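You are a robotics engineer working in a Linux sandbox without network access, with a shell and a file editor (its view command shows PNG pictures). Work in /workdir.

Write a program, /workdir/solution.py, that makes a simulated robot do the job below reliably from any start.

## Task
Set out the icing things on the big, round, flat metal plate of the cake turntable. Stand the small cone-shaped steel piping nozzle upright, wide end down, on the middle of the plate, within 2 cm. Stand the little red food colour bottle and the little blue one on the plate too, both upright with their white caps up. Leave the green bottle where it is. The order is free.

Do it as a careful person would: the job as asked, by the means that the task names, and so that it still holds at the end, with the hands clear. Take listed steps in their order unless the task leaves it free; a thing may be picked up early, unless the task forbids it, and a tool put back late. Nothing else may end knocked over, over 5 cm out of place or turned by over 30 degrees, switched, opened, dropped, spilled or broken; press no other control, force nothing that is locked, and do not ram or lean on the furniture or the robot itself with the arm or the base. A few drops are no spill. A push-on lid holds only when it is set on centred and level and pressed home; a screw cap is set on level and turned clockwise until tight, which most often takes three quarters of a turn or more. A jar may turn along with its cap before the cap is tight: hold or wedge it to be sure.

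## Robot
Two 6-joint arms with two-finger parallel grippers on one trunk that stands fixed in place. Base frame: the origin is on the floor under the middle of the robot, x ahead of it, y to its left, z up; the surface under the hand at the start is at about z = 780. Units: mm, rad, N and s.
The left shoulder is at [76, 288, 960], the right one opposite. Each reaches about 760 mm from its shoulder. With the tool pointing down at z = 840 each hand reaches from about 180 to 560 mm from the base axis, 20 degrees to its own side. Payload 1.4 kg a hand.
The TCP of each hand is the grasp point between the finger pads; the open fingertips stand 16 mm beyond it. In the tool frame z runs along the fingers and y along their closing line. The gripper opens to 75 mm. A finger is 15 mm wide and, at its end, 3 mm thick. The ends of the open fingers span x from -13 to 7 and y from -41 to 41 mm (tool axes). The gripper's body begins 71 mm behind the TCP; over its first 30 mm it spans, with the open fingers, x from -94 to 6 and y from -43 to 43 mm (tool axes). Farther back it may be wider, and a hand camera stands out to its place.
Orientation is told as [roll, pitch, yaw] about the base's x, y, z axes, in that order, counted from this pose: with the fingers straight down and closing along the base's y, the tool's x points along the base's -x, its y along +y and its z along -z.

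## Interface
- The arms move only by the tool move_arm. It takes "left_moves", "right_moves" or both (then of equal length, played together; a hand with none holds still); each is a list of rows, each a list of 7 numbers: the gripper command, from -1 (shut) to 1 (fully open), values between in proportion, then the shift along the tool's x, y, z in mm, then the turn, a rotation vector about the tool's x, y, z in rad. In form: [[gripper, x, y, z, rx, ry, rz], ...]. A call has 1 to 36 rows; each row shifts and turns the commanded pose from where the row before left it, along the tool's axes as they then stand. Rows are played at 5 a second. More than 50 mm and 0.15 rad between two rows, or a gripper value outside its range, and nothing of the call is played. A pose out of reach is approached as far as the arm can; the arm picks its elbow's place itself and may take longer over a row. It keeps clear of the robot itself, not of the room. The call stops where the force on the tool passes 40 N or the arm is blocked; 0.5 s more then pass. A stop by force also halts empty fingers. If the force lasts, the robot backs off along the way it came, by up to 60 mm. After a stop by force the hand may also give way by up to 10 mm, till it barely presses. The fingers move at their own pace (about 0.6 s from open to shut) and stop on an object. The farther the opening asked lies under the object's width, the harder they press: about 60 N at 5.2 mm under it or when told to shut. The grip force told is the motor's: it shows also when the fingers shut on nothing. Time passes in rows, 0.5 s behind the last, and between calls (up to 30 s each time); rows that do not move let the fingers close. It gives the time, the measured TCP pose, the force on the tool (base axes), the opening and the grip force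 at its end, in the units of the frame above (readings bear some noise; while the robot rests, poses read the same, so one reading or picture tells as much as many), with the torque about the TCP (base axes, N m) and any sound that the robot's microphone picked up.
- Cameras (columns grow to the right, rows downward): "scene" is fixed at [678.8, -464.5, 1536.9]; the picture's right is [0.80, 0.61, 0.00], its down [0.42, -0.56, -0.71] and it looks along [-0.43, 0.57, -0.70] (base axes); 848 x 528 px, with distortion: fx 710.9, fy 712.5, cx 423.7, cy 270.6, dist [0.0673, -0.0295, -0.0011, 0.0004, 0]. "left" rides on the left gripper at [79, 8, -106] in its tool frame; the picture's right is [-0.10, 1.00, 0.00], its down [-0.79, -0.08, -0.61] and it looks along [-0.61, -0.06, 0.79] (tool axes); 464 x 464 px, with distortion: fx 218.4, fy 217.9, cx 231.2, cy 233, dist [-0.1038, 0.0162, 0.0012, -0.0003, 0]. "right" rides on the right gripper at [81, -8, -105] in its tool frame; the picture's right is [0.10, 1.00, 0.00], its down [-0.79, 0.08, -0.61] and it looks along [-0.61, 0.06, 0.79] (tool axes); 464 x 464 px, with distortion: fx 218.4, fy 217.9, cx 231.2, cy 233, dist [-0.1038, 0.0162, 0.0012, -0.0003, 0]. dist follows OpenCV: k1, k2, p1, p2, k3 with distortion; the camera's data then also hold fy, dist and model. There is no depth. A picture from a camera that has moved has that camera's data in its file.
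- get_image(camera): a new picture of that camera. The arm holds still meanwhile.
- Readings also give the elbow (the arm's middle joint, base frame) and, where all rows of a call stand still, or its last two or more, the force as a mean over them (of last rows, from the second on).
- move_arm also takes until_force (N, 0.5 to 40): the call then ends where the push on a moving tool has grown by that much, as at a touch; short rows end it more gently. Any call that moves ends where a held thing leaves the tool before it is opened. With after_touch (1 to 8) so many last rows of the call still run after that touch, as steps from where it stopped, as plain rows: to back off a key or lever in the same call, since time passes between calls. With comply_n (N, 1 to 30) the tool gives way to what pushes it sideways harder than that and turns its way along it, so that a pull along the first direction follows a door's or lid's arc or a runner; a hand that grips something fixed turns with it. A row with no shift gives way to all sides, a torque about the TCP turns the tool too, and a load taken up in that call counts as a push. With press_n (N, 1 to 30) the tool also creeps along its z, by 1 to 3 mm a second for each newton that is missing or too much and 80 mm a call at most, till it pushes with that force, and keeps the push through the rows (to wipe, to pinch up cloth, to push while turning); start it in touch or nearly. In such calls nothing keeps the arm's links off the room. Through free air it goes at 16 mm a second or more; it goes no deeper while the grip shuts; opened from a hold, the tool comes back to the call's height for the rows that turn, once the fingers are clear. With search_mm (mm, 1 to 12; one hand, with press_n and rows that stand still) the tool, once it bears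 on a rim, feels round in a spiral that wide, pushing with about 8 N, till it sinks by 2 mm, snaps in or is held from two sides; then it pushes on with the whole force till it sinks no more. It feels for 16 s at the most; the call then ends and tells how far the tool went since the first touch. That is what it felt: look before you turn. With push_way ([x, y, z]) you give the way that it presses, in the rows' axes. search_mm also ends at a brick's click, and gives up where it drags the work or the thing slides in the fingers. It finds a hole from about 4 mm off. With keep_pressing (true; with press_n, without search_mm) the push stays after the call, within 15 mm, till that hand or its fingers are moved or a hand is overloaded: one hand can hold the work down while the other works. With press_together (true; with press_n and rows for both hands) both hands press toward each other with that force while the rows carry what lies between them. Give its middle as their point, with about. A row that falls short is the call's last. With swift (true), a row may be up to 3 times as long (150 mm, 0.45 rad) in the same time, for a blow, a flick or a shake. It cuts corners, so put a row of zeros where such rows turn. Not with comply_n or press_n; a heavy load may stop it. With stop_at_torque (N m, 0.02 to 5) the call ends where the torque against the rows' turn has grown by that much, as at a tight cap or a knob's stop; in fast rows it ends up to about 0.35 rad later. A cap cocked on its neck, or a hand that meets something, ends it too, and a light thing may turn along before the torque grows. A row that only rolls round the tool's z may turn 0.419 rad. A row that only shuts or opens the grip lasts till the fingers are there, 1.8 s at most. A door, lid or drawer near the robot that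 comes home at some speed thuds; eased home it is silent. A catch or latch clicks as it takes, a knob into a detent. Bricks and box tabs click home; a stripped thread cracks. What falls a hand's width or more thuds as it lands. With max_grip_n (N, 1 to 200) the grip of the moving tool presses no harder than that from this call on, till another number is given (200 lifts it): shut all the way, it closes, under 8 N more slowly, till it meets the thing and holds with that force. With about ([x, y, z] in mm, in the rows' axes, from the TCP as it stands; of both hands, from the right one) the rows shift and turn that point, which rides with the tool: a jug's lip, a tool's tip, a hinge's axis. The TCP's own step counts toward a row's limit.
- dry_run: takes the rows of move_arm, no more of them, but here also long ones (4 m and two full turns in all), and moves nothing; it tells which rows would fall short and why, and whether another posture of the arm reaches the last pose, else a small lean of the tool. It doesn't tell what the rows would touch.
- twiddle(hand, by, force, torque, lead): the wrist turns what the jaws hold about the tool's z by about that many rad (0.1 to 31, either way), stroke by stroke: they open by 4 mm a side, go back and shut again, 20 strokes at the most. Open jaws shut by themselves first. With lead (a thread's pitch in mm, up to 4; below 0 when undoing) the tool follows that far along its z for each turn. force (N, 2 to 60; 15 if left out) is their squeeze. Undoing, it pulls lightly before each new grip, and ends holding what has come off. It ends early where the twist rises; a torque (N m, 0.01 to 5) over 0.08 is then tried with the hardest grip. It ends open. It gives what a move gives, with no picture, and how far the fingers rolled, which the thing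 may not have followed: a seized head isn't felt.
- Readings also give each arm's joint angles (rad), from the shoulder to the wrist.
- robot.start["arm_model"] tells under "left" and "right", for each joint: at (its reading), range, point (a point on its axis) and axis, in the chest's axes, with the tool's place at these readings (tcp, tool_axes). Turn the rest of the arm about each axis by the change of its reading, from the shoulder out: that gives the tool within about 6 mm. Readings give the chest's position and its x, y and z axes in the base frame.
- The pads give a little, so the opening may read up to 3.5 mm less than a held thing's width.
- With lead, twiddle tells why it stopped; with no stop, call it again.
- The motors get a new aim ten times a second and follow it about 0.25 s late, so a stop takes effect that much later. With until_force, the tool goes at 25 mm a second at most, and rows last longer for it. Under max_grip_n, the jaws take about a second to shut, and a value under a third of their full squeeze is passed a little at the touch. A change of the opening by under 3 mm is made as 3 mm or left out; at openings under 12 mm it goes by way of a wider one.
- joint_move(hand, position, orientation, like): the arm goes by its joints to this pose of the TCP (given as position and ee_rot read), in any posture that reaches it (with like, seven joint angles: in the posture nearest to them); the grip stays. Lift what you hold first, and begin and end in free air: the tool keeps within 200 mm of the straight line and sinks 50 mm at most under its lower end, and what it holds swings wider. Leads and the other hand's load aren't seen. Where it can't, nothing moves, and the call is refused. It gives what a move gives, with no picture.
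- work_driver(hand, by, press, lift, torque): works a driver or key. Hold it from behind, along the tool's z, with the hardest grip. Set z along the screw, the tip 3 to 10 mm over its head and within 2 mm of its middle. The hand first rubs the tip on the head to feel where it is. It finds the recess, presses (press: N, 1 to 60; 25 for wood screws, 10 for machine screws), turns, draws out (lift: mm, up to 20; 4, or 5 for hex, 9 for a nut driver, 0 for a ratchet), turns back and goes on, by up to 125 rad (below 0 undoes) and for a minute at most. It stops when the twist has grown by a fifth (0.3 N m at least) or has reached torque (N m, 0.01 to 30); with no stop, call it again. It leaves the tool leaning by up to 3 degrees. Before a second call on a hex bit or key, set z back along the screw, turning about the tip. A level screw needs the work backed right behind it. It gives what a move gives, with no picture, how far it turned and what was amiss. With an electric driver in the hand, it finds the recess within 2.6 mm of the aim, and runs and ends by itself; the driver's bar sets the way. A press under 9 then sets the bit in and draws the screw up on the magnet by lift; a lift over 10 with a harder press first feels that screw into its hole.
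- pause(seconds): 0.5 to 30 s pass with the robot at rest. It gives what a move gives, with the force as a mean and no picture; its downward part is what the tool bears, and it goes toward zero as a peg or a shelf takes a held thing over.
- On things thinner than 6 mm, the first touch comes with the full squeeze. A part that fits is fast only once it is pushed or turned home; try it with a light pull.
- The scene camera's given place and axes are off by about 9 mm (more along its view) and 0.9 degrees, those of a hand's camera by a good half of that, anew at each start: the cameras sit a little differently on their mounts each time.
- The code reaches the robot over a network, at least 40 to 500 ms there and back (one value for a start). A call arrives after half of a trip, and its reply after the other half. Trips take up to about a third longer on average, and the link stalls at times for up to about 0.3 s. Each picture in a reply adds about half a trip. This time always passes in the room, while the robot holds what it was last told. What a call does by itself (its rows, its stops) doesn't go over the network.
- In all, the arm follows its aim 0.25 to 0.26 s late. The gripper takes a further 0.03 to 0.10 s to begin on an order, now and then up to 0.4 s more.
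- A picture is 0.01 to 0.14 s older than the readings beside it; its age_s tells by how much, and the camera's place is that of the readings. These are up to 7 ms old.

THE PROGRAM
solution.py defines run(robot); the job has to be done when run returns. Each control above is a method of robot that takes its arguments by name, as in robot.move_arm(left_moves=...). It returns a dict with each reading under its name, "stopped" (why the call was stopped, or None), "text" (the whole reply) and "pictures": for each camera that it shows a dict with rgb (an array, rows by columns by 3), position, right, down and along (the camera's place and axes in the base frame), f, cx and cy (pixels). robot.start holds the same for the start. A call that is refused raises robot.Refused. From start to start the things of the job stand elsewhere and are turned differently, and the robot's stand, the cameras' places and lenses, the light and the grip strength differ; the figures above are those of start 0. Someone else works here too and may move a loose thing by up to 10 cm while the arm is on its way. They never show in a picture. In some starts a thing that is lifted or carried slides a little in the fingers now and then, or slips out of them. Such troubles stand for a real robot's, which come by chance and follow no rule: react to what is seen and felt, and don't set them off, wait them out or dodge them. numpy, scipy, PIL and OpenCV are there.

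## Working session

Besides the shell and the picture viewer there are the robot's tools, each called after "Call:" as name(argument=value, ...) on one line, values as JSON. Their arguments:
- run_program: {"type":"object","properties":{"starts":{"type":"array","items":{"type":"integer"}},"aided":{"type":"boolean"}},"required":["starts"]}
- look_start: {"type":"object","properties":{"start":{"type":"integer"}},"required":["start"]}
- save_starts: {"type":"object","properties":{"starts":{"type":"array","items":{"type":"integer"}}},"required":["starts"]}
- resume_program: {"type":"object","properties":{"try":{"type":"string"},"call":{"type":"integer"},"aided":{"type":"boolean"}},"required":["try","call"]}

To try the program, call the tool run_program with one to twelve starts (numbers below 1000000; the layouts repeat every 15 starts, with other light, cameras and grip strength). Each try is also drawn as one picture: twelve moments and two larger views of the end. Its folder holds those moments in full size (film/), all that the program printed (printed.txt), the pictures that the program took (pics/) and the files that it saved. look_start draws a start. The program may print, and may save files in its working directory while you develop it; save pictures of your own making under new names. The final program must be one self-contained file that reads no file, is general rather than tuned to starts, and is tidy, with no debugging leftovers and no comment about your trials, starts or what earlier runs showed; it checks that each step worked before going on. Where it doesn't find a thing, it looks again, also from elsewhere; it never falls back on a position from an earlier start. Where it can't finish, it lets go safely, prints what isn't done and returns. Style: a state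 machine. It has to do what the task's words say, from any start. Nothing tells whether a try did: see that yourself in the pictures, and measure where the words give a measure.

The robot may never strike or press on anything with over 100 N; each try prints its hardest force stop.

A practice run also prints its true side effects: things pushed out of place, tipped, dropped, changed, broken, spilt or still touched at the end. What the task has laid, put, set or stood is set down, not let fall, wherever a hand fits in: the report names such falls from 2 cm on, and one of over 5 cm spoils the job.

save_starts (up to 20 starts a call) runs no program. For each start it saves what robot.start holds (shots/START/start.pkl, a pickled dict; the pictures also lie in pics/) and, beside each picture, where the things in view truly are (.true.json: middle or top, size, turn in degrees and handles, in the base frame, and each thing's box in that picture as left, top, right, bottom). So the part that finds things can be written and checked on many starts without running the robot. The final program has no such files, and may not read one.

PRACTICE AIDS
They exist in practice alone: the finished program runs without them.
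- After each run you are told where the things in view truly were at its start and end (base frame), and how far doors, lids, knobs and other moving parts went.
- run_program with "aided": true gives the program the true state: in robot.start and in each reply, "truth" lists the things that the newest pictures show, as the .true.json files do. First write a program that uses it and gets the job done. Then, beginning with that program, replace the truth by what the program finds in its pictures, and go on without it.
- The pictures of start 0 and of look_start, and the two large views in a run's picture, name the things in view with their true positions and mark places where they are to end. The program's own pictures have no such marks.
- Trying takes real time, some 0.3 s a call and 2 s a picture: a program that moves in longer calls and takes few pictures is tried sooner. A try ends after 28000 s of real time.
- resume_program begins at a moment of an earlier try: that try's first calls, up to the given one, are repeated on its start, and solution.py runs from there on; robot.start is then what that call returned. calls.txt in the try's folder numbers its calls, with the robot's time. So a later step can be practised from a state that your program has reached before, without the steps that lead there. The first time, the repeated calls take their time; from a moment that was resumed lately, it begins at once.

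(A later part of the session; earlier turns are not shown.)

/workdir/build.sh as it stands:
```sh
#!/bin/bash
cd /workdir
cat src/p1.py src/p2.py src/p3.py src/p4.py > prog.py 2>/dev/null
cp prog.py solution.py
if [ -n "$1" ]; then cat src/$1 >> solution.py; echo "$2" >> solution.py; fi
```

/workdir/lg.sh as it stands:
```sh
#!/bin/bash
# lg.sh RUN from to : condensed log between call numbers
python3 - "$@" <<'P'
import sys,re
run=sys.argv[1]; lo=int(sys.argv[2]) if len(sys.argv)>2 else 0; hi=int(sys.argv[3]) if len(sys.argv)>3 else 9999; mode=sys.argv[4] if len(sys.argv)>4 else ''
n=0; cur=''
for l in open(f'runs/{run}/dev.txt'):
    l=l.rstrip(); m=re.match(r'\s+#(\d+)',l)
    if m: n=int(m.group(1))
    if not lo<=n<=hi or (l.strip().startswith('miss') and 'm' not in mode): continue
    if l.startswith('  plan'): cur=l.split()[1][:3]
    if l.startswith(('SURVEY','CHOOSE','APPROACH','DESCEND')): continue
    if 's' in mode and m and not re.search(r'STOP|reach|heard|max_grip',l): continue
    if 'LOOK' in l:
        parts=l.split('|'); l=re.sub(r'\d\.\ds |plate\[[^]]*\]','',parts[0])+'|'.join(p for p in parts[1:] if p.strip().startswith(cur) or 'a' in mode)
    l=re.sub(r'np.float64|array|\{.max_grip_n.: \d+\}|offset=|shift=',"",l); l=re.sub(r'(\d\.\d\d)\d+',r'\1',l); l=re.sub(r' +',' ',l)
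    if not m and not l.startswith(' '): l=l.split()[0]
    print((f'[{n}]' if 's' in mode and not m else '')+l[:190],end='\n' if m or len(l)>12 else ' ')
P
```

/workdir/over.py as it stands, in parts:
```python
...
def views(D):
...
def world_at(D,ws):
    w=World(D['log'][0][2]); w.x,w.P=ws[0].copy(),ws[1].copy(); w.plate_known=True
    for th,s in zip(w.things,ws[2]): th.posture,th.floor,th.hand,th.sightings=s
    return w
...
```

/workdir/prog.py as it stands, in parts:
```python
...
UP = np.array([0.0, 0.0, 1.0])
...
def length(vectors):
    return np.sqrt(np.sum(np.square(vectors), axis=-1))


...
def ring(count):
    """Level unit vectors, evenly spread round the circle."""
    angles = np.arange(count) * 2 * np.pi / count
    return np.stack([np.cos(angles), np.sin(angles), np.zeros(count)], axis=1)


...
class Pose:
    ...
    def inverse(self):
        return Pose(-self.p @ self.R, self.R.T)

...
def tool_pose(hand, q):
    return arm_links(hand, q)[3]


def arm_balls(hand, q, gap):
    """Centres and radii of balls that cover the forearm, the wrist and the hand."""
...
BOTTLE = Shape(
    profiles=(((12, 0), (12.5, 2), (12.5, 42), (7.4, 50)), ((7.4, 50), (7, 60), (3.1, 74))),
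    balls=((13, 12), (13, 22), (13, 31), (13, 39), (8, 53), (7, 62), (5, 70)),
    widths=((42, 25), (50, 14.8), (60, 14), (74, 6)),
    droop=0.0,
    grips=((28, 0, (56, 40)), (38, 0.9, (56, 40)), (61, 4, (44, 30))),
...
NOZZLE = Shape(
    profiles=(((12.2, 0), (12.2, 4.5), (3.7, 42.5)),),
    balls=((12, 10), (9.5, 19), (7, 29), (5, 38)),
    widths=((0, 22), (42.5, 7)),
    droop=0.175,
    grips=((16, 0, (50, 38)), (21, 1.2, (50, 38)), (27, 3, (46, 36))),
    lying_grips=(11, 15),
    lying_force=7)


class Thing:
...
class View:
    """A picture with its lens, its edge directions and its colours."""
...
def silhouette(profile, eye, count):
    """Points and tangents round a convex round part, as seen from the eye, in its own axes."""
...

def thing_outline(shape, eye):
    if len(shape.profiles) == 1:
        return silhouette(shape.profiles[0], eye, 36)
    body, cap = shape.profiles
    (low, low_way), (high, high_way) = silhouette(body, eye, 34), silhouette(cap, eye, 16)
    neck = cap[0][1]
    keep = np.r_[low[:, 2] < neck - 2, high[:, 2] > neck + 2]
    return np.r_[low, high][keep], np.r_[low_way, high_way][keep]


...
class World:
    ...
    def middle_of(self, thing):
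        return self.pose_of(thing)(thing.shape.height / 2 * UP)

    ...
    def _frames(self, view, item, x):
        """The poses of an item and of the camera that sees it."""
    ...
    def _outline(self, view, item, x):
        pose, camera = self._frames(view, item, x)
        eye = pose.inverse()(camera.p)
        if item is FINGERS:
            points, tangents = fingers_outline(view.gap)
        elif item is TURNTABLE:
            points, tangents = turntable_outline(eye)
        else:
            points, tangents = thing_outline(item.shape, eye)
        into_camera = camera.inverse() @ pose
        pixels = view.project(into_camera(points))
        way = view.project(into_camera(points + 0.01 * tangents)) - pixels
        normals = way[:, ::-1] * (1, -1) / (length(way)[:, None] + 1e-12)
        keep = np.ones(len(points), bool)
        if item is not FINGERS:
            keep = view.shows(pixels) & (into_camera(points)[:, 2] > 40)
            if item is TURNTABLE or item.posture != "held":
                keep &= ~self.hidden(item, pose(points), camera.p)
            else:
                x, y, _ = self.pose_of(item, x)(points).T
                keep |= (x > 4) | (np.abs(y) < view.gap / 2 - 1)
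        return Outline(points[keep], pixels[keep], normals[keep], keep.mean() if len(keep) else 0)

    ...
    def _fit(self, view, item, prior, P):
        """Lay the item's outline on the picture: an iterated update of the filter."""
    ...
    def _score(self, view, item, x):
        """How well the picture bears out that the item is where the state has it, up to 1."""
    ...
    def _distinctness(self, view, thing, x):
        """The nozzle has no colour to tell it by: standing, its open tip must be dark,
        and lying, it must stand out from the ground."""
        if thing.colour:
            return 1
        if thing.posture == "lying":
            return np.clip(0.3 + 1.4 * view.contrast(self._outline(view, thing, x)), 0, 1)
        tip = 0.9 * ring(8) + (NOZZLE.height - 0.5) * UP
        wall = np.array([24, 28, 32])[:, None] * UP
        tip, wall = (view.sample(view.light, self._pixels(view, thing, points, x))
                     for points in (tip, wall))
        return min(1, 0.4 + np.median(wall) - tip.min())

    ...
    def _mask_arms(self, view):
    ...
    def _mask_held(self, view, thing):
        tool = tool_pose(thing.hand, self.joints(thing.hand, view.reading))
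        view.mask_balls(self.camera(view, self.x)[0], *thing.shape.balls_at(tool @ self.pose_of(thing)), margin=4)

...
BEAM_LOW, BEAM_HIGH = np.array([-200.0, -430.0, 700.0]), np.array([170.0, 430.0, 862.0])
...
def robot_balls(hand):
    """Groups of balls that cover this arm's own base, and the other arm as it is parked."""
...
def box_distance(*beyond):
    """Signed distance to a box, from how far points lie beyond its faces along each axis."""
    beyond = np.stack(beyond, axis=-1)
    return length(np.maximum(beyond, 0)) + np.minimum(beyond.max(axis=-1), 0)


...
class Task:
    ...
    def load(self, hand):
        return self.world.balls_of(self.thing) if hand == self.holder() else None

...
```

View /workdir/v/o1.png

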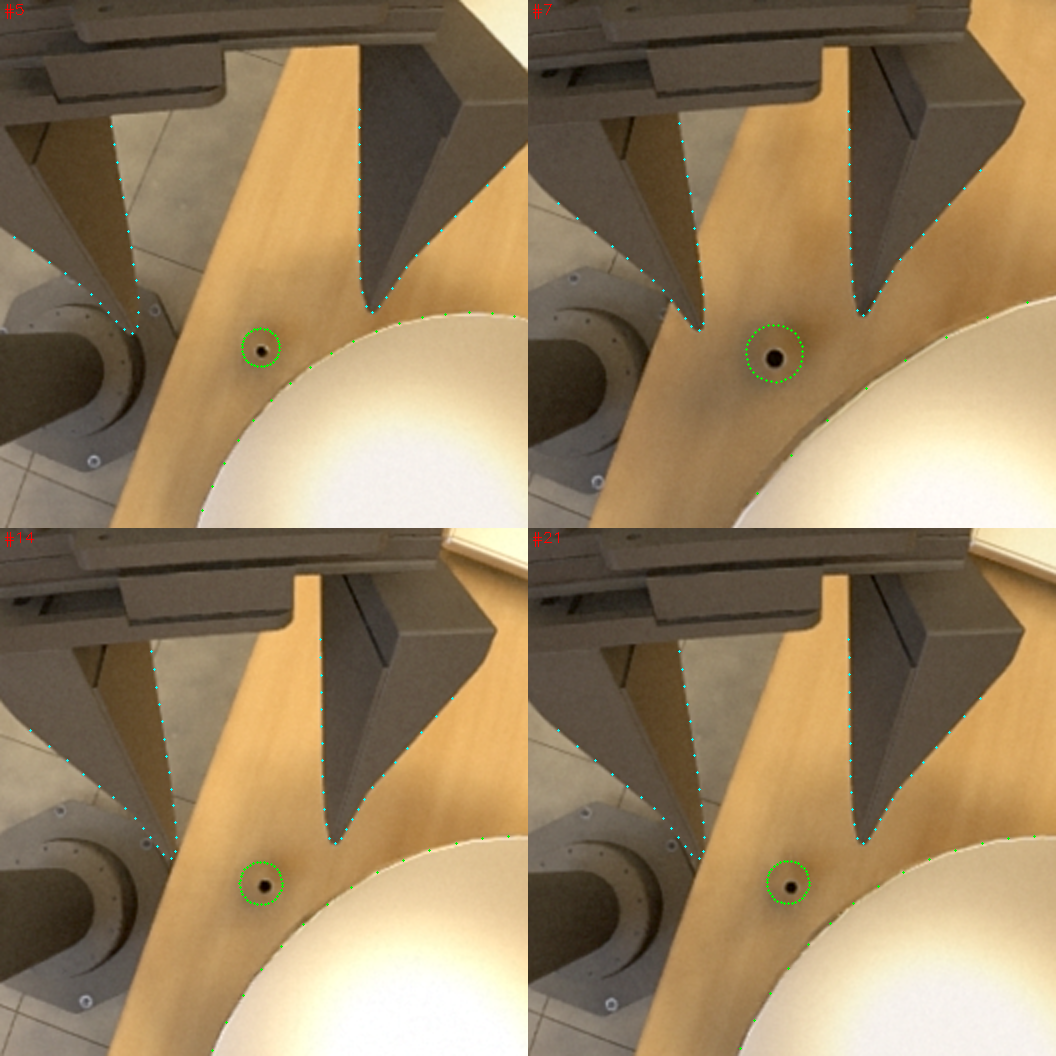

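View /workdir/v/o2.png

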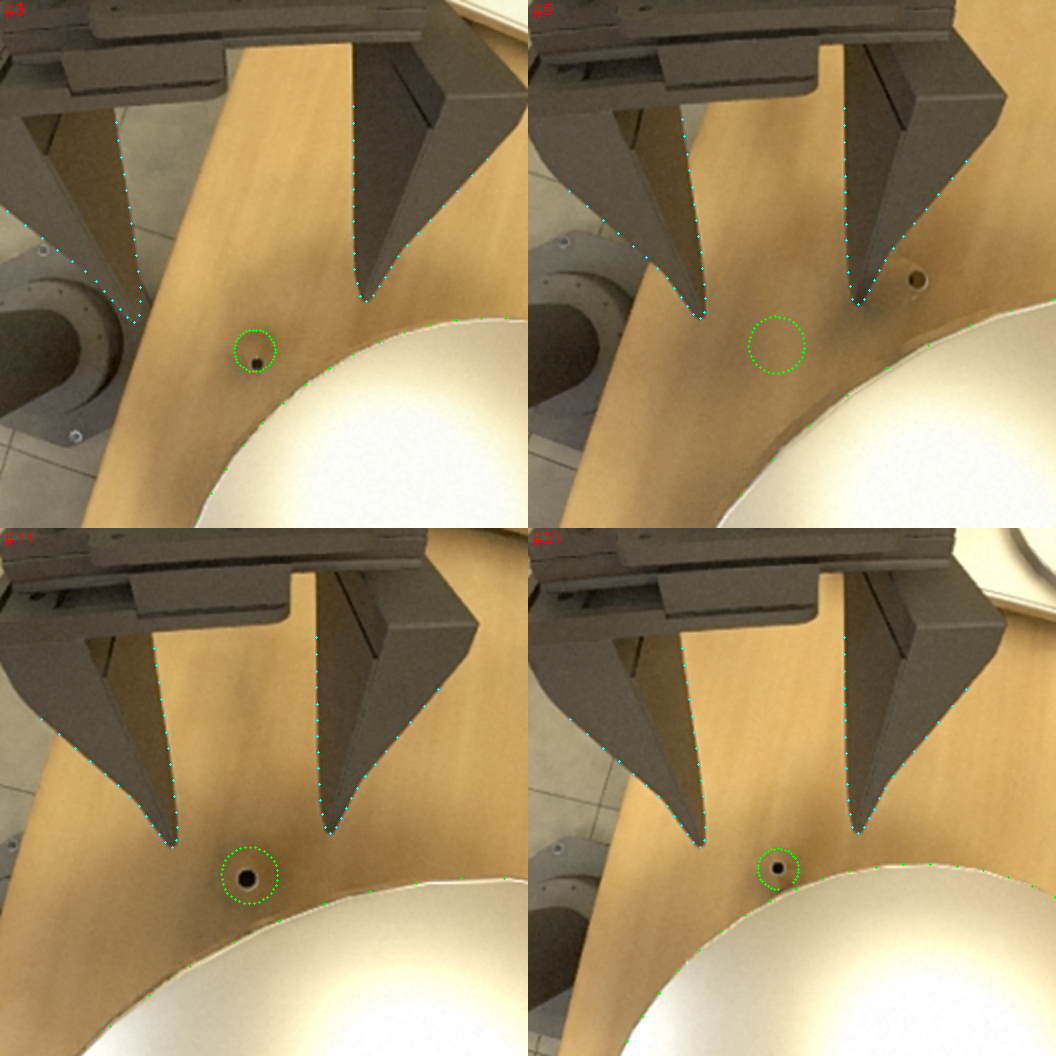

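```bash
cd /workdir; ./lg.sh 019_start44 0 30; echo ------; ./lg.sh 019_start46 0 50
```

```text
 #0 LOOK scene [0.87, 0.8, 0.51] err[-3.4 3.9] red-0 None | blu-0 None | gre+1 st [ 618.1 -138.6 0. ] err[0.1 1.4 0. ] tilt0 | pip+1 st [299.5 115. 0. ] err[-3.5 5. 0.2] tilt0
 #0 LOOK left [0.97, 0.89, 0.59, 0.62] err[-3.9 1.9] red+1 st [281.5 6. 0. ] err[-5.5 2. 0. ] tilt0 | blu-0 None | pip+2 st [298.8 113.2 0. ] err[-4.2 3.2 0.2] tilt0
 #0 LOOK right [0.95, 0.88] err[-3.9 1.9] blu+1 st [528. -83.9 0. ] err[-9. 7.1 0. ] tilt0
 #1 t5 r rows11 g1.00 pos[ 283.4 -403.8 1009.8] F[ 4.8 -1.2 3.7] gap75.0 gf0.1
 #2 t8 l rows12 g1.00 pos[265.4 15.4 914.2] F[1.5 0.5 3.1] gap75.0 gf0.0
 #3 LOOK left [0.96, 0.93, 0.77, 0.66] err[-2.7 0.4] red+2 st [283. 4.1 0. ] err[-4. 0.1 0. ] tilt0 | pip+3 st [299.8 110.9 0. ] err[-3.2 0.9 0.2] tilt0
 #4 t11 l rows10 g1.00 pos[463.4 -21.5 949.8] F[-8.9 7.1 -3. ] gap75.0 gf0.1
 #5 LOOK left [0.94, 0.82, 0.83, 0.87] err[-4.4 1.8] blu+2 st [536. -90.6 0. ] err[-1. 0.4 0. ] tilt0 | gre+2 st [ 618.6 -139.6 0. ] err[0.6 0.4 0. ] tilt0
 plan piping nozzle standing left h27 op36 pitch -0.30 spin 198 -> Place(([0., 0., 0.]), yaw=(1.25))
 #6 t20 l rows25 g1.00 pos[270.1 89.9 909.1] F[ 2.2 -3.7 0.4] gap75.0 gf0.0
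 #7 LOOK left [0.97, 0.65, 0.52] err[-5.3 2. ] pip+4 st [296.9 111.1 0. ] err[-6.1 1.1 0.2] tilt0
 #8 t23 l rows6 g-0.04 pos[288.8 89.1 860.6] F[-1.9 0.5 1.4] gap35.9 gf0.0
 #9 LOOK left [0.95, 0.74] err[-5.1 1.9] pip-4 st [297.2 111. 0. ]
 #10 t26 l rows13 g-0.04 pos[185.6 94.8 867.7] F[0.4 0. 2. ] gap35.9 gf0.1 ["row 13 (row 13: the arm would meet the robot's body; short by 9.0 mm and 0.0 rad)"]
 PRINT DESCEND: left hand out of reach, approached as far as the arm can
RECOVER  #11 t27 l rows2 g-0.04 pos[185.6 94.9 867.6] F[0. 1. 1.7] gap35.9 gf0.0
 #12 t29 l rows6 g-0.04 pos[171.7 93.4 907.7] F[ 0.9 0.6 -2. ] gap35.9 gf0.2
 #13 LOOK left [0.84, 0.77, 0.57] err[-5.2 2. ] pip+1 st [297. 110.9 0. ] err[-6. 0.9 0.2] tilt0
 #14 LOOK scene [0.95, 0.9, 0.73, 0.79, 0.5] err[-4.8 2.3] pip+2 st [297.3 111.1 0. ] err[-5.7 1.1 0.2] tilt0
 plan red bottle standing left h28 op56 pitch -0.00 spin 240 -> Place(([-68., 0., 0.]), yaw=(5.86))
 #15 t40 l rows10 g-0.04 pos[287.5 -8.7 906.9] F[-3.5 4.4 -0.5] gap35.9 gf0.1
 #16 LOOK left [0.94, 0.59] err[-5. 2.5] red+7 st [282.2 3.9 0. ] err[-4.8 -0.1 0. ] tilt0
 #17 t42 l rows5 g0.49 pos[285.5 -8.4 859. ] F[-0.5 -0.6 1.5] gap56.0 gf0.1
 #18 LOOK left [0.91, 0.62] err[-4.9 2.4] red+8 st [282.2 3.8 0. ] err[-4.8 -0.2 0. ] tilt0
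ALIGN  #19 t44 l rows3 g0.49 pos[285.3 -9.4 835.2] F[-0.6 -1.1 1.1] gap56.0 gf0.1
 #20 t45 l rows3 g0.49 pos[285.2 -9.5 815.6] F[-0.4 1.2 1.9] gap56.0 gf0.2
 #21 t46 l rows1 g0.49 pos[286.9 -9.1 816.6] F[ 0.7 -1.6 -0.2] gap56.0 gf0.0
 #22 t47 l rows1 g0.49 pos[287.1 -12.2 819.8] F[ 0.4 -0.9 -2.2] gap56.0 gf0.1
 #23 t48 l rows1 g0.49 pos[285. -11.4 816.2] F[ 4.1 -6.9 -1.1] gap56.0 gf0.1
 #24 t49 l rows1 g0.49 pos[286.2 -9.8 815.2] F[0.5 0.5 0.6] gap56.0 gf0.0
 #25 LOOK left [0.78, 0.9] err[-4.7 2.3] red+9 st [282.5 3.6 0. ] err[-4.5 -0.4 0. ] tilt0
 #26 t50 l rows1 g0.49 pos[284.7 -9. 816.8] F[-1.1 0.7 -2.8] gap56.0 gf0.0
 #27 t51 l rows1 g0.49 pos[285.8 -11.5 819.8] F[-0.5 0.2 -1.7] gap56.0 gf0.1
 #28 t52 l rows1 g0.49 pos[287.9 -11.5 819.3] F[ 1.2 -3.1 0. ] gap56.0 gf0.1
 #29 LOOK left [0.8, 0.79] err[-4.8 2.3] red+10 st [282.5 3.7 0. ] err[-4.5 -0.3 0. ] tilt0
GRASP  #30 t55 l rows2 g-1.00 pos[288.1 -11. 819.3] F[-0.1 0.5 1.1] gap25.1 gf18.4
------
 #0 LOOK scene [0.88, 0.73, 0.79, 0.72] err[13.5 -1.4] red+1 st [ 445.5 -286.3 0. ] err[17.5 -3.3 0. ] tilt0 | blu+1 st [ 657.5 -187.5 0. ] err[17.5 -0.5 0. ] tilt0 | gre+1 st [ 718.6 -243.2
 #0 LOOK left [0.96, 0.83, 0.45, 0.52] err[13.9 -0.8] gre+2 st [ 719.2 -242.7 0. ] err? | pip+1 st [422.9 31.3 0. ] err[12.9 -2.7 0.2] tilt0
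 #0 LOOK right [0.98, 0.92] err[11.8 -1.9]
 #1 t5 r rows12 g1.00 pos[ 289.6 -397.8 1005.6] F[ 0.5 1.7 -0.3] gap75.0 gf0.1
 #2 t8 l rows11 g1.00 pos[347.5 111.7 923.8] F[-1.1 0.6 1.6] gap75.0 gf0.0
 #3 LOOK left [0.97, 0.85, 0.63] err[11.4 -1. ] pip+2 st [421. 32.2 0. ] err[11. -1.8 0.2] tilt0
 #4 t12 l rows14 g1.00 pos[ 343.8 -180.3 902. ] F[-3.4 7.1 -1. ] gap75.0 gf0.1
 #5 LOOK left [0.86, 0.92, 0.75, 0.72, 0.77] err[12.8 -0.9] red+2 st [ 440.7 -285.5 0. ] err[12.7 -2.5 0. ] tilt0 | blu+2 st [ 654.2 -189.4 0. ] err[14.2 -2.4 0. ] tilt0 | gre+3 st [ 714.6 -
 plan piping nozzle standing right h16 op50 pitch -0.60 spin 156 -> Place(([0., 0., 0.]), yaw=(4.81))
 #6 t24 l rows35 g1.00 pos[ 266.9 391.4 1011.5] F[ 2.3 -0.3 1. ] gap75.0 gf0.0
 #7 t30 r rows28 g1.00 pos[373.9 62. 923.4] F[-3.2 -7.4 -0.3] gap75.0 gf0.2
 #8 LOOK right [0.94, 0.9, 0.77] err[11.2 -1.5] pip-2 st [421.2 32.1 0. ]
 #9 t32 r rows5 g1.00 pos[276.2 90.8 923.7] F[ 1. -1.4 -0.2] gap75.0 gf0.0
 #10 LOOK right [0.92, 0.89, 0.82, 0.65] err[ 8.3 -4.1] pip+3 st [418.8 31.1 0. ] err[ 8.8 -2.9 0.2] tilt0
 #11 t36 r rows10 g0.33 pos[378.9 61.6 846.8] F[-0.5 -0.2 1.9] gap50.0 gf0.1
 #12 LOOK right [0.96] err[ 7.7 -4.6] pip-3 st [418.2 30.9 0. ]
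 #13 t40 r rows14 g0.33 pos[280.8 93.2 873.6] F[0.8 0. 1.8] gap50.0 gf0.1 ["row 13 (row 13: the arm would meet the robot's body; short by 12.0 mm and 0.0 rad)"]
 PRINT DESCEND: right hand out of reach, approached as far as the arm can
RECOVER  #14 t41 r rows2 g0.33 pos[280.7 93.2 873.5] F[0.8 0. 1.6] gap50.0 gf0.0
 #15 t42 r rows6 g0.33 pos[256.7 99.1 902.8] F[-0.3 -0.1 -2.1] gap50.0 gf0.0
 #16 t44 r rows2 g0.33 pos[255.9 102. 911. ] F[ 0.1 2.9 -0.7] gap50.0 gf0.0
 #17 LOOK right [0.9, 0.5] err[ 7. -5.] pip+1 st [430.8 91. 0. ] err[ 7.8 -3. 0.2] tilt0
 #18 LOOK scene [0.89, 0.76, 0.79, 0.72, 0.78] err[ 7.1 -4.9] pip+2 st [431.1 91. 0. ] err[ 8.1 -3. 0.2] tilt0
 plan piping nozzle standing left h16 op50 pitch 0.90 spin 312 -> Place(([0., 0., 0.]), yaw=(5.65))
 #19 t55 r rows30 g0.33 pos[ 283.1 -391.3 1013.1] F[ 3.1 -0.1 1.3] gap50.0 gf0.0
 #20 t58 l rows15 g1.00 pos[397.4 124.9 898.8] F[-0.8 1. 2.4] gap75.0 gf0.1
 #21 LOOK left [0.84, 0.62, 0.63] err[ 7.9 -5.7] pip+3 st [432.2 90.3 0. ] err[ 9.2 -3.7 0.2] tilt0
 #22 t61 l rows7 g0.33 pos[393.1 129.6 816.9] F[ 1.9 -1.1 1.7] gap50.0 gf0.1
 #23 t62 l rows1 g0.33 pos[394.7 126. 818.7] F[-3.4 2. 1.2] gap50.0 gf0.0
 #24 LOOK left [0.9, 0.54, 0.75] err[ 7.9 -5.7] pip+4 st [432.2 90.4 0. ] err[ 9.2 -3.6 0.2] tilt0
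ALIGN  #25 t64 l rows4 g0.33 pos[410.7 110.4 804.3] F[-2.6 2.6 2.5] gap50.0 gf0.0
 #26 t65 l rows3 g0.33 pos[421.5 98.8 794. ] F[-2.4 1.3 1.8] gap50.0 gf0.0
 #27 t66 l rows1 g0.33 pos[420.6 99.6 793.5] F[ 0.3 0.3 -1.5] gap50.0 gf0.1
 #28 LOOK left [0.52, 0.69] err[ 8. -5.7] pip+5 st [432.3 90.4 0. ] err[ 9.3 -3.6 0.2] tilt0
GRASP  #29 t69 l rows2 g-1.00 pos[420.9 99.2 793.8] F[-0.5 -0.4 -0.9] gap20.5 gf16.9
 #30 t70 l rows2 g-1.00 pos[421.6 98.7 809.3] F[-0.5 0.4 -4.2] gap20.5 gf16.4 T[423. 93. 817.] 1
CARRY  #31 t73 l rows19 g-1.00 pos[417.4 104.5 918.7] F[ 1.7 -1. 1. ] gap0.0 gf0.2 STOP stopped in row 10 (left hand): the held thing left the tool; the commanded pose is now the measured one T[41
 PRINT CARRY: stopped in row 10 (left hand): the held thing left the tool; the commanded pose is now the measured one
RECOVER  PRINT the piping nozzle has slipped out of the fingers
 #32 t75 l rows2 g0.33 pos[417.5 104.8 918.6] F[-0.3 0.3 0.6] gap49.6 gf0.1
 #33 LOOK left [0.87, 0.63, 0.7] err[ 8.1 -6.1] pip+1 st [421.5 12.5 0. ] err[ 8.5 -3.5 0.2] tilt0
 #34 LOOK scene [0.9, 0.76, 0.79, 0.73] err[ 8.1 -6.1] pip-1 st [421.6 12.6 0. ]
 #35 t79 l rows7 g0.33 pos[346.9 93.3 925.8] F[-1.3 2.4 -1.1] gap49.6 gf0.1
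 #36 LOOK left [0.83, 0.64] err[ 8.1 -6. ] pip+2 st [421.4 12.3 0. ] err[ 8.4 -3.7 0.2] tilt0
 plan piping nozzle standing right h27 op46 pitch -0.70 spin 162 -> Place(([0., 0., 0.]), yaw=(4.81))
 #37 t87 l rows17 g0.33 pos[ 264.9 394.3 1006.7] F[ 0.3 -1. -3. ] gap49.6 gf0.0
 #38 t93 r rows28 g0.33 pos[352.3 44.5 935.8] F[-1.3 -6.1 -0.1] gap50.0 gf0.1
 #39 LOOK right [0.9, 0.77] err[ 7.6 -6.5] pip-2 st [420.9 12. 0. ]
 #40 t96 r rows5 g0.33 pos[248.9 62. 927.7] F[-0.5 -3.4 0.4] gap50.0 gf0.1
 #41 LOOK right [0.89, 0.76, 0.55] err[ 6.7 -7.6] pip+3 st [419.9 11.3 0. ] err[ 6.9 -4.7 0.2] tilt0
 #42 t99 r rows11 g0.23 pos[372.4 39.1 845.8] F[-2.7 -2.2 2.7] gap47.0 gf0.0
 #43 t100 r rows2 g0.23 pos[374. 37.6 846.1] F[-1.3 0.1 -1.8] gap47.0 gf0.1
 #44 t101 r rows2 g0.23 pos[377. 40.9 854.4] F[-1.5 -3.1 -0.6] gap47.0 gf0.0
 #45 LOOK right [0.94] err[ 6.3 -7.9] pip-3 st [419.5 11.1 0. ]
 #46 t105 r rows14 g0.23 pos[271.7 56.6 883.3] F[ 0. -0.2 1.3] gap47.0 gf0.1 ["row 12 (row 12: the arm would meet the robot's body; short by 8.0 mm and 0.0 rad)"]
 PRINT DESCEND: right hand out of reach, approached as far as the arm can
RECOVER  #47 t106 r rows2 g0.23 pos[271.7 56.5 883.3] F[0.3 0.3 2.2] gap47.0 gf0.0
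 #48 t108 r rows6 g0.23 pos[242.9 61.5 910.3] F[ 0.4 -1. -1.7] gap47.0 gf0.0
 #49 t109 r rows2 g0.23 pos[244.5 63.7 920.1] F[ 0.3 2.2 -0.4] gap47.0 gf0.0
 #50 LOOK right [0.88, 0.75, 0.53] err[ 5.8 -8.4] pip+1 st [418.9 10.6 0. ] err[ 5.9 -5.4 0.2] tilt0
```

```bash
cd /workdir; cat > t_body.py <<'E'
import glob,pickle,sys
from prog import *
from over import world_at
np.set_printoptions(suppress=True, linewidth=200, precision=0)
seen=set()
for f in sorted(glob.glob('runs/*/log.pkl')):
    try: D=pickle.load(open(f,'rb'))
    except Exception as e: continue
    if not isinstance(D,dict) or 'aims' not in D: continue
    for a in D['aims']:
        i,hand,a0,q0,aims,q1,s=a[:7]
        r=D['log'][i][2]
        why=[v for k,v in r.items() if 'out of reach' in k]
        if not why: continue
        for tag,q in (('end',q1),('aim',aims[-1])):
            c,rad=arm_balls(hand,q,50)
            beam=box_distance(*np.maximum(BEAM_LOW - c, c - BEAM_HIGH).T)-rad
            k=beam.argmin()
            rb=[np.min(cdist(np.array(cc),c)-rad-np.array(rr)[:,None]) for cc,rr in robot_balls(hand)]
            key=(f,tuple(np.round(tool_pose(hand,q).p/15)),tag)
            if key in seen: continue
            seen.add(key)
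            print(f.split('/')[1],i,hand,tag,tool_pose(hand,q).p,'q',np.round(q*100),'beam %.0f'%beam[k],k,c[k],np.array(rb),str(why[0])[:90] if tag=='end' else '')
E
python3 t_body.py | tail -50
```

```text
015_start34 216 left end [277. 234. 890.] q [ 18. -20. 236.  98. 166. 206.] beam 77 221 [242. 244. 888.] [ 75. 428. 400.] row 1 (row 1: joint 6 at its end (1 is at the shoulder); short by 7.0 mm and 0.017 rad)
015_start34 216 left aim [287. 249. 898.] q [ 11. -21. 234.  97. 166. 194.] beam 89 221 [253. 260. 894.] [ 87. 440. 412.] 
015_start34 218 left end [279. 233. 931.] q [ 18. -25. 223. 115. 165. 206.] beam 96 231 [251. 234. 914.] [ 82. 427. 395.] row 6 (row 6: joint 6 at its end (1 is at the shoulder); short by 9.0 mm and 0.0 rad)
015_start34 218 left aim [278. 229. 938.] q [ 21. -25. 220. 119. 165. 208.] beam 99 231 [250. 229. 922.] [ 83. 423. 390.] 
019_start44 10 left end [186.  95. 868.] q [ 141.   -4.  242.   74.  188. -148.] beam -4 349 [161. 120. 858.] [112. 236. 299.] row 13 (row 13: the arm would meet the robot's body; short by 9.0 mm and 0.0 rad)
019_start44 10 left aim [185.  98. 856.] q [ 141.   -1.  245.   70.  187. -148.] beam -10 349 [160. 123. 848.] [108. 238. 302.] 
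019_start46 13 right end [281.  93. 874.] q [ 134.   82.  131.  108.  214. -140.] beam 8 139 [170.  86. 870.] [55. 69. 88.] row 13 (row 13: the arm would meet the robot's body; short by 12.0 mm and 0.0 rad)
019_start46 13 right aim [281.  90. 839.] q [ 134.   87.  136.   99.  214. -139.] beam -13 107 [157.  85. 843.] [ 54.  68. 104.] 
019_start46 46 right end [272.  57. 884.] q [ 138.   63.  165.   89.  224. -148.] beam 8 21 [157.  50. 878.] [ 76.  90. 137.] row 12 (row 12: the arm would meet the robot's body; short by 8.0 mm and 0.0 rad)
019_start46 46 right aim [276.  56. 848.] q [ 137.   70.  169.   77.  226. -149.] beam -17 22 [152.  52. 853.] [ 77.  91. 149.] 
019_start46 61 left end [294.  34. 849.] q [ 125.   45.  213.   53.  226. -163.] beam -8 10 [170.  38. 855.] [157. 181. 217.] row 15 (row 15: the arm would meet the robot's body; short by 13.0 mm and 0.0 rad)
019_start46 61 left aim [293.  38. 832.] q [ 126.   49.  215.   47.  226. -163.] beam -19 11 [159.  39. 850.] [156. 184. 226.] 
019_start46 63 left aim [267.  25. 889.] q [ 135.   36.  206.   75.  227. -151.] beam 12 9 [152.  32. 882.] [147. 161. 209.] 
019_start46 76 right end [283.  63. 878.] q [ 132.  100.  102.  145.  218. -103.] beam 3 21 [175. 103. 871.] [55. 69. 78.] row 12 (row 12: the arm would meet the robot's body; short by 13.0 mm and 0.0 rad)
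019_start46 76 right aim [281.  63. 830.] q [ 132.  108.  107.  133.  217. -103.] beam -19 23 [159. 116. 848.] [55. 74. 88.] 
019_start46 78 right end [283.  63. 877.] q [ 132.  100.  102.  145.  218. -103.] beam 2 21 [175. 103. 871.] [55. 69. 78.] row 1 (row 1: the arm would meet the robot's body; short by 7.0 mm and 0.017 rad)
019_start46 78 right aim [257.  81. 908.] q [138. 109.  73. 169. 216. -96.] beam 32 15 [173. 150. 902.] [25. 39. 66.] 
019_start46 93 right aim [280.  57. 841.] q [ 134.   68.  171.   74.  217. -154.] beam -14 22 [157.  51. 856.] [ 87. 101. 145.] 
019_start46 125 right end [277.  57. 875.] q [ 134.   62.  165.   87.  217. -153.] beam 7 139 [168.  38. 869.] [ 86. 100. 132.] row 13 (row 13: the arm would meet the robot's body; short by 8.0 mm and 0.0 rad)
019_start46 141 right aim [258.  81. 907.] q [138. 106.  79. 165. 217. -97.] beam 31 21 [150. 121. 901.] [25. 39. 69.] 
019_start46 169 left end [287.  38. 871.] q [ 127.   38.  212.   62.  227. -162.] beam -5 9 [173.  46. 864.] [157. 180. 216.] row 14 (row 14: the arm would meet the robot's body; short by 15.0 mm and 0.0 rad)
019_start46 169 left aim [290.  39. 835.] q [ 127.   48.  216.   48.  228. -162.] beam -19 11 [156.  41. 851.] [155. 182. 228.] 
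019_start46 199 left aim [293.  35. 834.] q [ 126.   57.  203.   63.  228. -148.] beam -18 11 [160.  22. 849.] [153. 169. 212.] 
019_start46 201 left aim [265.  20. 889.] q [ 136.   47.  191.   91.  227. -135.] beam 10 18 [171. -37. 880.] [126. 140. 191.] 
019_start46 236 right end [269.  69. 887.] q [ 135.  103.   94.  153.  217. -100.] beam 11 21 [161. 109. 881.] [40. 54. 74.] row 3 (row 3: joint 4 at its end (1 is at the shoulder); short by 8.0 mm and 0.0 rad)
019_start46 277 left aim [292.  35. 835.] q [ 126.   55.  204.   62.  227. -149.] beam -19 11 [159.  23. 851.] [154. 170. 212.] 
019_start46 307 right aim [256.  84. 910.] q [139. 106.  79. 164. 217. -95.] beam 33 21 [148. 124. 903.] [23. 37. 68.] 
019_start46 309 right aim [255.  84. 907.] q [139. 107.  79. 164. 217. -95.] beam 30 21 [147. 124. 900.] [21. 35. 70.] 
019_start59 8 left end [183.  96. 871.] q [ 142.   -4.  241.   77.  187. -149.] beam -4 355 [166. 121. 857.] [110. 236. 299.] row 13 (row 13: the arm would meet the robot's body; short by 9.0 mm and 0.0 rad)
019_start59 8 left aim [183.  97. 845.] q [ 142.    3.  247.   64.  188. -149.] beam -18 343 [152. 122. 841.] [109. 238. 304.] 
019_start59 20 left end [183.  98. 870.] q [ 143.   -4.  242.   77.  188. -148.] beam -4 355 [166. 123. 856.] [109. 236. 301.] row 13 (row 13: the arm would meet the robot's body; short by 15.0 mm and 0.0 rad)
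019_start59 20 left aim [183.  98. 856.] q [ 143.   -0.  245.   70.  188. -148.] beam -11 349 [159. 123. 847.] [108. 237. 303.] 
019_start59 53 left aim [184.  95. 857.] q [ 142.    0.  244.   70.  188. -149.] beam -10 349 [160. 121. 848.] [110. 236. 300.] 
```

```bash
cd /workdir; cat > t_hole.py <<'E'
import glob,pickle,sys
import prog
from prog import *
from over import world_at,views
np.set_printoptions(suppress=True, linewidth=200, precision=2)
orig=prog.thing_outline
def hole(eye,n,r=2.8):
    o=ring(n); return r*o+42.5*UP, np.cross(UP,o)
def both(shape,eye):
    a,b=orig(shape,eye)
    if shape is not NOZZLE: return a,b
    c,d=hole(eye,24); return np.r_[a,c],np.r_[b,d]
def only(shape,eye): return hole(eye,24) if shape is NOZZLE else orig(shape,eye)
rows=[]
for f in sorted(glob.glob('runs/01[489]*/log.pkl')):
    D=pickle.load(open(f,'rb'))
    for i,name,pic,r,ws,truth in views(D)[:40]:
        w=world_at(D,ws); n=w.nozzle
        if n.posture!='standing' or not truth: continue
        T=[x for x in truth if x['name']=='piping nozzle']; Pl=[x for x in truth if x['name']=='cake turntable plate']
        if not T or not Pl or T[0].get('tilt',0)>3: continue
        if length((w.middle_of(n)-w.plate-(np.array(T[0]['centre'])-Pl[0]['centre']))[:2])>6: continue
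        v=View(name,pic,r); w._mask_arms(v)
        for th in w.things:
            if th.posture=='held': w._mask_held(v,th)
        prog.thing_outline=both
        if w._outline(v,n,w.x).share<0.75: continue
        P=w.P.copy(); P[n.slot,n.slot]+=np.eye(3)*1
        fit=w._fit(v,n,w.x,P)
        pose,cam=w._frames(v,n,fit.x); eye=pose.inverse()(cam.p)-42.5*UP
        prog.thing_outline=orig; s1=w._score(v,n,fit.x); s0=w._fit(v,n,w.x,w.P).score
        prog.thing_outline=only; s2=w._score(v,n,fit.x)
        rows.append((np.degrees(np.arccos(eye[2]/length(eye))),length(eye),s0,s1,s2,fit.score,name=='scene',w._distinctness(v,n,fit.x)))
R=np.array(rows); np.save('/tmp/hole.npy',R)
for lo,hi in ((0,8),(8,14),(14,20),(20,30),(30,40),(40,50),(50,60),(60,90)):
  for a,b in ((0,220),(220,380),(380,800),(800,2000)):
    m=(R[:,0]>=lo)&(R[:,0]<hi)&(R[:,1]>=a)&(R[:,1]<b)
    if m.any(): print(lo,hi,a,b,m.sum(),'old',np.percentile(R[m,2],[0,20,50]),'hole',np.percentile(R[m,4],[0,20,50]),'both',np.percentile(R[m,5],[0,20,50]),'dist',np.percentile(R[m,7],[0,20,50]))
E
time python3 t_hole.py
```

```text
0 8 0 220 20 old [0.21 0.26 0.35] hole [0.83 0.84 0.89] both [0.45 0.52 0.55] dist [0.41 0.42 0.45]
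0 8 220 380 10 old [0.32 0.38 0.44] hole [0.71 0.76 0.77] both [0.53 0.56 0.58] dist [0.13 0.4  0.41]
8 14 0 220 6 old [0.44 0.57 0.61] hole [0.85 0.85 0.87] both [0.62 0.69 0.71] dist [0.69 1.   1.  ]
8 14 220 380 6 old [0.51 0.57 0.65] hole [0.76 0.76 0.81] both [0.64 0.67 0.71] dist [1. 1. 1.]
14 20 0 220 4 old [0.43 0.51 0.64] hole [0.75 0.8  0.85] both [0.61 0.66 0.71] dist [0.95 0.98 1.  ]
14 20 220 380 1 old [0.51 0.51 0.51] hole [0.87 0.87 0.87] both [0.66 0.66 0.66] dist [1. 1. 1.]
20 30 0 220 3 old [0.57 0.61 0.67] hole [0.72 0.78 0.87] both [0.7  0.7  0.71] dist [1. 1. 1.]
20 30 220 380 35 old [0.47 0.53 0.56] hole [-0.07  0.63  0.8 ] both [0.21 0.63 0.68] dist [0.57 1.   1.  ]
20 30 380 800 2 old [0.49 0.54 0.6 ] hole [0.8  0.81 0.82] both [0.62 0.65 0.7 ] dist [1. 1. 1.]
20 30 800 2000 2 old [0.62 0.65 0.71] hole [0.69 0.7  0.73] both [0.7  0.7  0.71] dist [1. 1. 1.]
30 40 0 220 11 old [0.47 0.49 0.62] hole [0.55 0.76 0.8 ] both [0.6  0.62 0.68] dist [1. 1. 1.]
30 40 220 380 15 old [0.5  0.55 0.61] hole [0.69 0.7  0.79] both [0.57 0.64 0.67] dist [1. 1. 1.]
30 40 380 800 2 old [0.49 0.54 0.61] hole [0.8  0.8  0.81] both [0.64 0.66 0.71] dist [1. 1. 1.]
30 40 800 2000 2 old [0.78 0.78 0.79] hole [0.64 0.66 0.7 ] both [0.75 0.75 0.76] dist [1. 1. 1.]
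40 50 0 220 3 old [0.71 0.76 0.85] hole [0.79 0.81 0.84] both [0.78 0.8  0.83] dist [0.88 0.93 1.  ]
40 50 220 380 7 old [0.69 0.7  0.76] hole [0.33 0.6  0.66] both [0.61 0.66 0.71] dist [0.73 1.   1.  ]
40 50 380 800 7 old [0.52 0.55 0.76] hole [0.13 0.25 0.32] both [0.43 0.49 0.51] dist [0.21 0.89 1.  ]
40 50 800 2000 3 old [0.74 0.8  0.87] hole [0.22 0.25 0.3 ] both [0.56 0.58 0.61] dist [0.86 0.92 1.  ]
50 60 0 220 8 old [0.71 0.82 0.84] hole [0.63 0.66 0.73] both [0.67 0.74 0.79] dist [1. 1. 1.]
50 60 220 380 24 old [0.51 0.62 0.77] hole [0.29 0.54 0.58] both [0.51 0.61 0.69] dist [0.75 1.   1.  ]
50 60 380 800 2 old [0.87 0.87 0.87] hole [0.14 0.15 0.15] both [0.58 0.58 0.59] dist [0.53 0.56 0.61]
50 60 800 2000 2 old [0.82 0.83 0.84] hole [0.19 0.2  0.23] both [0.5  0.52 0.55] dist [0.74 0.75 0.77]
60 90 0 220 47 old [0.62 0.76 0.81] hole [-0.61  0.33  0.5 ] both [0.18 0.63 0.7 ] dist [0.35 0.56 0.94]
60 90 220 380 28 old [0.56 0.74 0.81] hole [-0.06  0.26  0.34] both [0.31 0.55 0.63] dist [0.3  0.68 0.99]
real	0m19.909s
user	0m37.393s
sys	0m0.466s
```

```bash
cd /workdir; cp -r src src_v2; python3 - <<'E'
import re
def sub(f,a,b,n=1):
    s=open(f).read(); assert s.count(a)>=1,(f,a); assert n!=1 or s.count(a)==1,(f,a,s.count(a)); open(f,'w').write(s.replace(a,b))
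sub('src/p2.py','''def thing_outline(shape, eye):
    if len(shape.profiles) == 1:
        return silhouette(shape.profiles[0], eye, 36)
    body, cap = shape.profiles
''','''def nozzle_outline(eye):
    """The more it is seen from above, the more its wall mirrors the floor and its hole counts."""
    tip = NOZZLE.height * UP
    slant = math.acos((eye - tip)[2] / length(eye - tip))
    out = ring(max(0, round(60 * (1 - slant / 0.7))))
    points, tangents = silhouette(NOZZLE.profiles[0], eye, 36)
    return np.r_[points, tip + NOZZLE_HOLE * out], np.r_[tangents, np.cross(UP, out)]


def bottle_outline(eye):
    body, cap = BOTTLE.profiles
''')
sub('src/p2.py','''            points, tangents = thing_outline(item.shape, eye)
''','''            points, tangents = bottle_outline(eye) if item.colour else nozzle_outline(eye)
''')
sub('src/p2.py','''        wall = np.array([24, 28, 32])[:, None] * UP
''','''        wall = 5.5 * ring(8) + 24 * UP
''')
sub('src/p1.py','''    lying_force=7)
''','''    lying_force=7)
NOZZLE_HOLE = 2.8       # radius of the opening in its tip
''')
sub('src/p1.py','''    angles = np.arange(count) * 2 * np.pi / count
''','''    angles = np.linspace(0, 2 * np.pi, count, endpoint=False)
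''')
E
./build.sh
cat > t_hole2.py <<'E'
import glob,pickle,sys,importlib.util
import prog
from prog import *
from over import world_at,views
np.set_printoptions(suppress=True, linewidth=200, precision=2)
new=prog.nozzle_outline
old=lambda eye: silhouette(NOZZLE.profiles[0],eye,36)
rows=[];bad=[]
for f in sorted(glob.glob('runs/01[489]*/log.pkl')):
    D=pickle.load(open(f,'rb'))
    for i,name,pic,r,ws,truth in views(D)[:40]:
        w=world_at(D,ws); n=w.nozzle
        if n.posture not in ('standing','held') or not truth: continue
        held=n.posture=='held'
        T=[x for x in truth if x['name']=='piping nozzle']; Pl=[x for x in truth if x['name']=='cake turntable plate']
        if not T or not Pl or (T[0].get('tilt',0)>3 and not held): continue
        if not held and length((w.middle_of(n)-w.plate-(np.array(T[0]['centre'])-Pl[0]['centre']))[:2])>6: continue
        if held and n.hand!=name: continue
        v=View(name,pic,r); w._mask_arms(v)
        for th in w.things:
            if th.posture=='held' and th is not n: w._mask_held(v,th)
        prog.nozzle_outline=new
        if w._outline(v,n,w.x).share<0.4: continue
        P=w.P.copy(); P[n.slot,n.slot]+=np.diag([1,1,1e-4])
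        fit=w._fit(v,n,w.x,P)
        pose,cam=w._frames(v,n,fit.x); eye=pose.inverse()(cam.p)-42.5*UP
        sh=w._outline(v,n,w.x).share
        prog.nozzle_outline=old; s0=w._fit(v,n,w.x,P).score
        rows.append((np.degrees(np.arccos(eye[2]/length(eye))),length(eye),s0,fit.score,held,w._distinctness(v,n,fit.x)))
        if fit.score<0.48 or rows[-1][-1]<0.6: print(f.split('/')[1],i,np.array(rows[-1]),round(sh,2))
R=np.array(rows)
for lo,hi in ((0,8),(8,14),(14,20),(20,30),(30,40),(40,50),(50,60),(60,90)):
  for h in (0,1):
    m=(R[:,0]>=lo)&(R[:,0]<hi)&(R[:,4]==h)
    if m.any(): print(lo,hi,h,m.sum(),'old',np.percentile(R[m,2],[0,20,50]),'new',np.percentile(R[m,3],[0,20,50]),'dist',np.percentile(R[m,5],[0,20,50]))
E
time python3 t_hole2.py
```

```text
014_start30 10 [ 91.32 140.47   0.83   0.83   0.     0.42] 1.0
014_start30 27 [ 91.85 141.49   0.78   0.78   0.     0.49] 1.0
014_start30 32 [ 90.67 138.02   0.72   0.72   1.     0.03] 0.83
014_start30 39 [ 81.72 175.02   0.81   0.81   0.     0.41] 1.0
014_start30 63 [ 52.51 195.96   0.76   0.76   0.     0.58] 0.67
014_start42 38 [ 87.27 365.9    0.6    0.6    0.     0.54] 1.0
014_start42 50 [ 78.13 280.42   0.76   0.76   0.     0.22] 0.94
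014_start42 70 [ 90.27 179.85   0.78   0.78   0.     0.48] 1.0
014_start42 78 [ 90.42 207.06   0.79   0.79   0.     0.53] 1.0
018_start31 37 [  5.79 106.45   0.59   0.7    1.     0.44] 0.82
018_start31 50 [ 89.48 370.32   0.72   0.72   0.     0.28] 1.0
018_start31 81 [ 80.3  188.49   0.92   0.92   0.     0.54] 1.0
018_start32 11 [ 92.54 144.18   0.83   0.83   0.     0.28] 1.0
018_start32 13 [ 92.91 142.88   0.87   0.87   0.     0.33] 1.0
018_start32 18 [ 93.13 143.52   0.69   0.69   1.     0.49] 0.78
018_start32 25 [ 83.04 179.07   0.79   0.79   0.     0.36] 1.0
018_start32 30 [ 94.48 338.63   0.43   0.43   0.     0.37] 0.47
018_start32 46 [ 74.65 224.36   0.66   0.66   0.     0.59] 0.69
018_start33 14 [ 81.93 172.98   0.85   0.85   0.     0.47] 1.0
018_start33 28 [ 92.33 139.7    0.81   0.81   1.     0.24] 0.75
018_start33 36 [ 82.8  176.23   0.85   0.85   0.     0.44] 1.0
018_start33 38 [ 79.17 363.72   0.81   0.81   0.     0.58] 1.0
018_start33 58 [ 93.09 353.1    0.5    0.5    0.     0.18] 1.0
018_start33 60 [102.44 368.09   0.56   0.56   0.     0.18] 0.42
018_start33 70 [ 88.59 193.29   0.64   0.64   0.     0.12] 1.0
018_start33 77 [ 88.21 226.33   0.77   0.77   0.     0.41] 1.0
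018_start35 0 [ 40.   418.49   0.77   0.77   0.     0.34] 1.0
018_start35 13 [ 89.31 179.06   0.72   0.72   0.     0.  ] 1.0
018_start35 29 [ 91.93 181.67   0.65   0.65   0.     0.08] 1.0
018_start36 18 [ 87.44 181.66   0.81   0.81   0.     0.42] 1.0
018_start36 35 [ 88.24 187.52   0.7    0.7    0.     0.33] 1.0
018_start36 38 [ 90.3  347.12   0.52   0.52   0.     0.5 ] 1.0
018_start36 40 [ 99.06 350.56   0.57   0.57   0.     0.41] 0.56
018_start36 60 [ 81.96 246.78   0.77   0.77   0.     0.5 ] 0.94
018_start36 62 [ 94.02 252.42   0.72   0.72   0.     0.37] 0.75
018_start36 77 [ 75.94 255.63   0.84   0.84   0.     0.36] 1.0
018_start36 79 [ 92.17 257.68   0.7    0.7    0.     0.45] 1.0
018_start36 91 [ 88.99 188.52   0.76   0.76   0.     0.42] 1.0
018_start36 99 [ 92.09 231.4    0.84   0.84   0.     0.33] 1.0
018_start37 10 [ 85.22 132.06   0.82   0.82   0.     0.51] 1.0
018_start37 15 [ 84.01 129.34   0.82   0.82   1.     0.58] 0.81
018_start37 25 [ 89.79 330.26   0.56   0.56   0.     0.4 ] 1.0
018_start37 27 [ 99.83 334.36   0.59   0.59   0.     0.31] 0.64
018_start37 47 [ 82.43 232.74   0.69   0.69   0.    -0.04] 0.5
018_start37 49 [ 91.92 325.84   0.54   0.54   0.     0.26] 1.0
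018_start37 69 [ 85.09 196.41   0.77   0.77   0.     0.07] 1.0
018_start37 77 [ 86.32 226.58   0.81   0.81   0.     0.47] 0.89
018_start38 0 [ 53.77 537.97   0.86   0.86   0.     0.57] 1.0
018_start38 13 [ 88.67 133.95   0.83   0.83   1.     0.6 ] 0.86
018_start38 21 [ 79.75 163.35   0.8    0.8    0.     0.34] 1.0
018_start38 46 [ 77.15 241.58   0.84   0.84   0.     0.32] 0.64
018_start38 49 [ 92.41 348.36   0.54   0.54   0.     0.29] 1.0
018_start38 52 [102.38 352.82   0.53   0.53   0.     0.33] 0.42
018_start38 68 [ 86.62 228.2    0.81   0.81   0.     0.46] 0.75
018_start49 0 [ 26.98 351.53   0.67   0.25   0.     0.5 ] 1.0
019_start40 27 [ 85.66 284.58   0.59   0.59   0.     0.33] 0.69
019_start41 22 [ 76.15 130.82   0.86   0.86   1.     0.59] 0.75
019_start41 69 [ 84.55 197.29   0.83   0.83   0.     0.47] 1.0
019_start41 77 [ 86.64 235.46   0.8    0.8    0.     0.41] 1.0
019_start41 79 [ 69.16 294.03   0.93   0.93   0.     0.52] 1.0
019_start43 16 [ 81.04 131.56   0.76   0.76   0.     0.4 ] 1.0
019_start43 21 [ 82.61 136.34   0.66   0.66   1.     0.38] 0.69
019_start43 69 [ 87.25 193.28   0.77   0.77   0.     0.43] 1.0
019_start43 75 [ 85.51 229.44   0.84   0.84   0.     0.59] 0.83
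019_start43 77 [ 67.73 373.05   0.91   0.91   0.     0.5 ] 1.0
019_start46 24 [ 87.91 172.82   0.75   0.75   0.     0.36] 1.0
0 8 0 39 old [0.21 0.33 0.41] new [0.62 0.64 0.66] dist [1. 1. 1.]
0 8 1 1 old [0.59 0.59 0.59] new [0.7 0.7 0.7] dist [0.44 0.44 0.44]
8 14 0 12 old [0.44 0.56 0.61] new [0.69 0.72 0.74] dist [1. 1. 1.]
14 20 0 5 old [0.45 0.5  0.56] new [0.64 0.67 0.73] dist [1. 1. 1.]
20 30 0 44 old [0.49 0.54 0.6 ] new [0.25 0.62 0.69] dist [0.5 1.  1. ]
20 30 1 1 old [0.75 0.75 0.75] new [0.77 0.77 0.77] dist [0.72 0.72 0.72]
30 40 0 31 old [0.46 0.52 0.61] new [0.52 0.57 0.63] dist [1. 1. 1.]
30 40 1 1 old [0.77 0.77 0.77] new [0.65 0.65 0.65] dist [1. 1. 1.]
40 50 0 32 old [0.52 0.73 0.78] new [0.52 0.73 0.78] dist [0.34 0.93 1.  ]
50 60 0 38 old [0.5  0.66 0.81] new [0.5  0.66 0.81] dist [0.57 1.   1.  ]
60 90 0 86 old [0.56 0.74 0.81] new [0.56 0.74 0.81] dist [-0.04  0.41  0.65]
60 90 1 5 old [0.62 0.65 0.82] new [0.62 0.65 0.82] dist [0.38 0.54 0.59]
real	0m20.701s
user	0m29.360s
sys	0m0.328s
```

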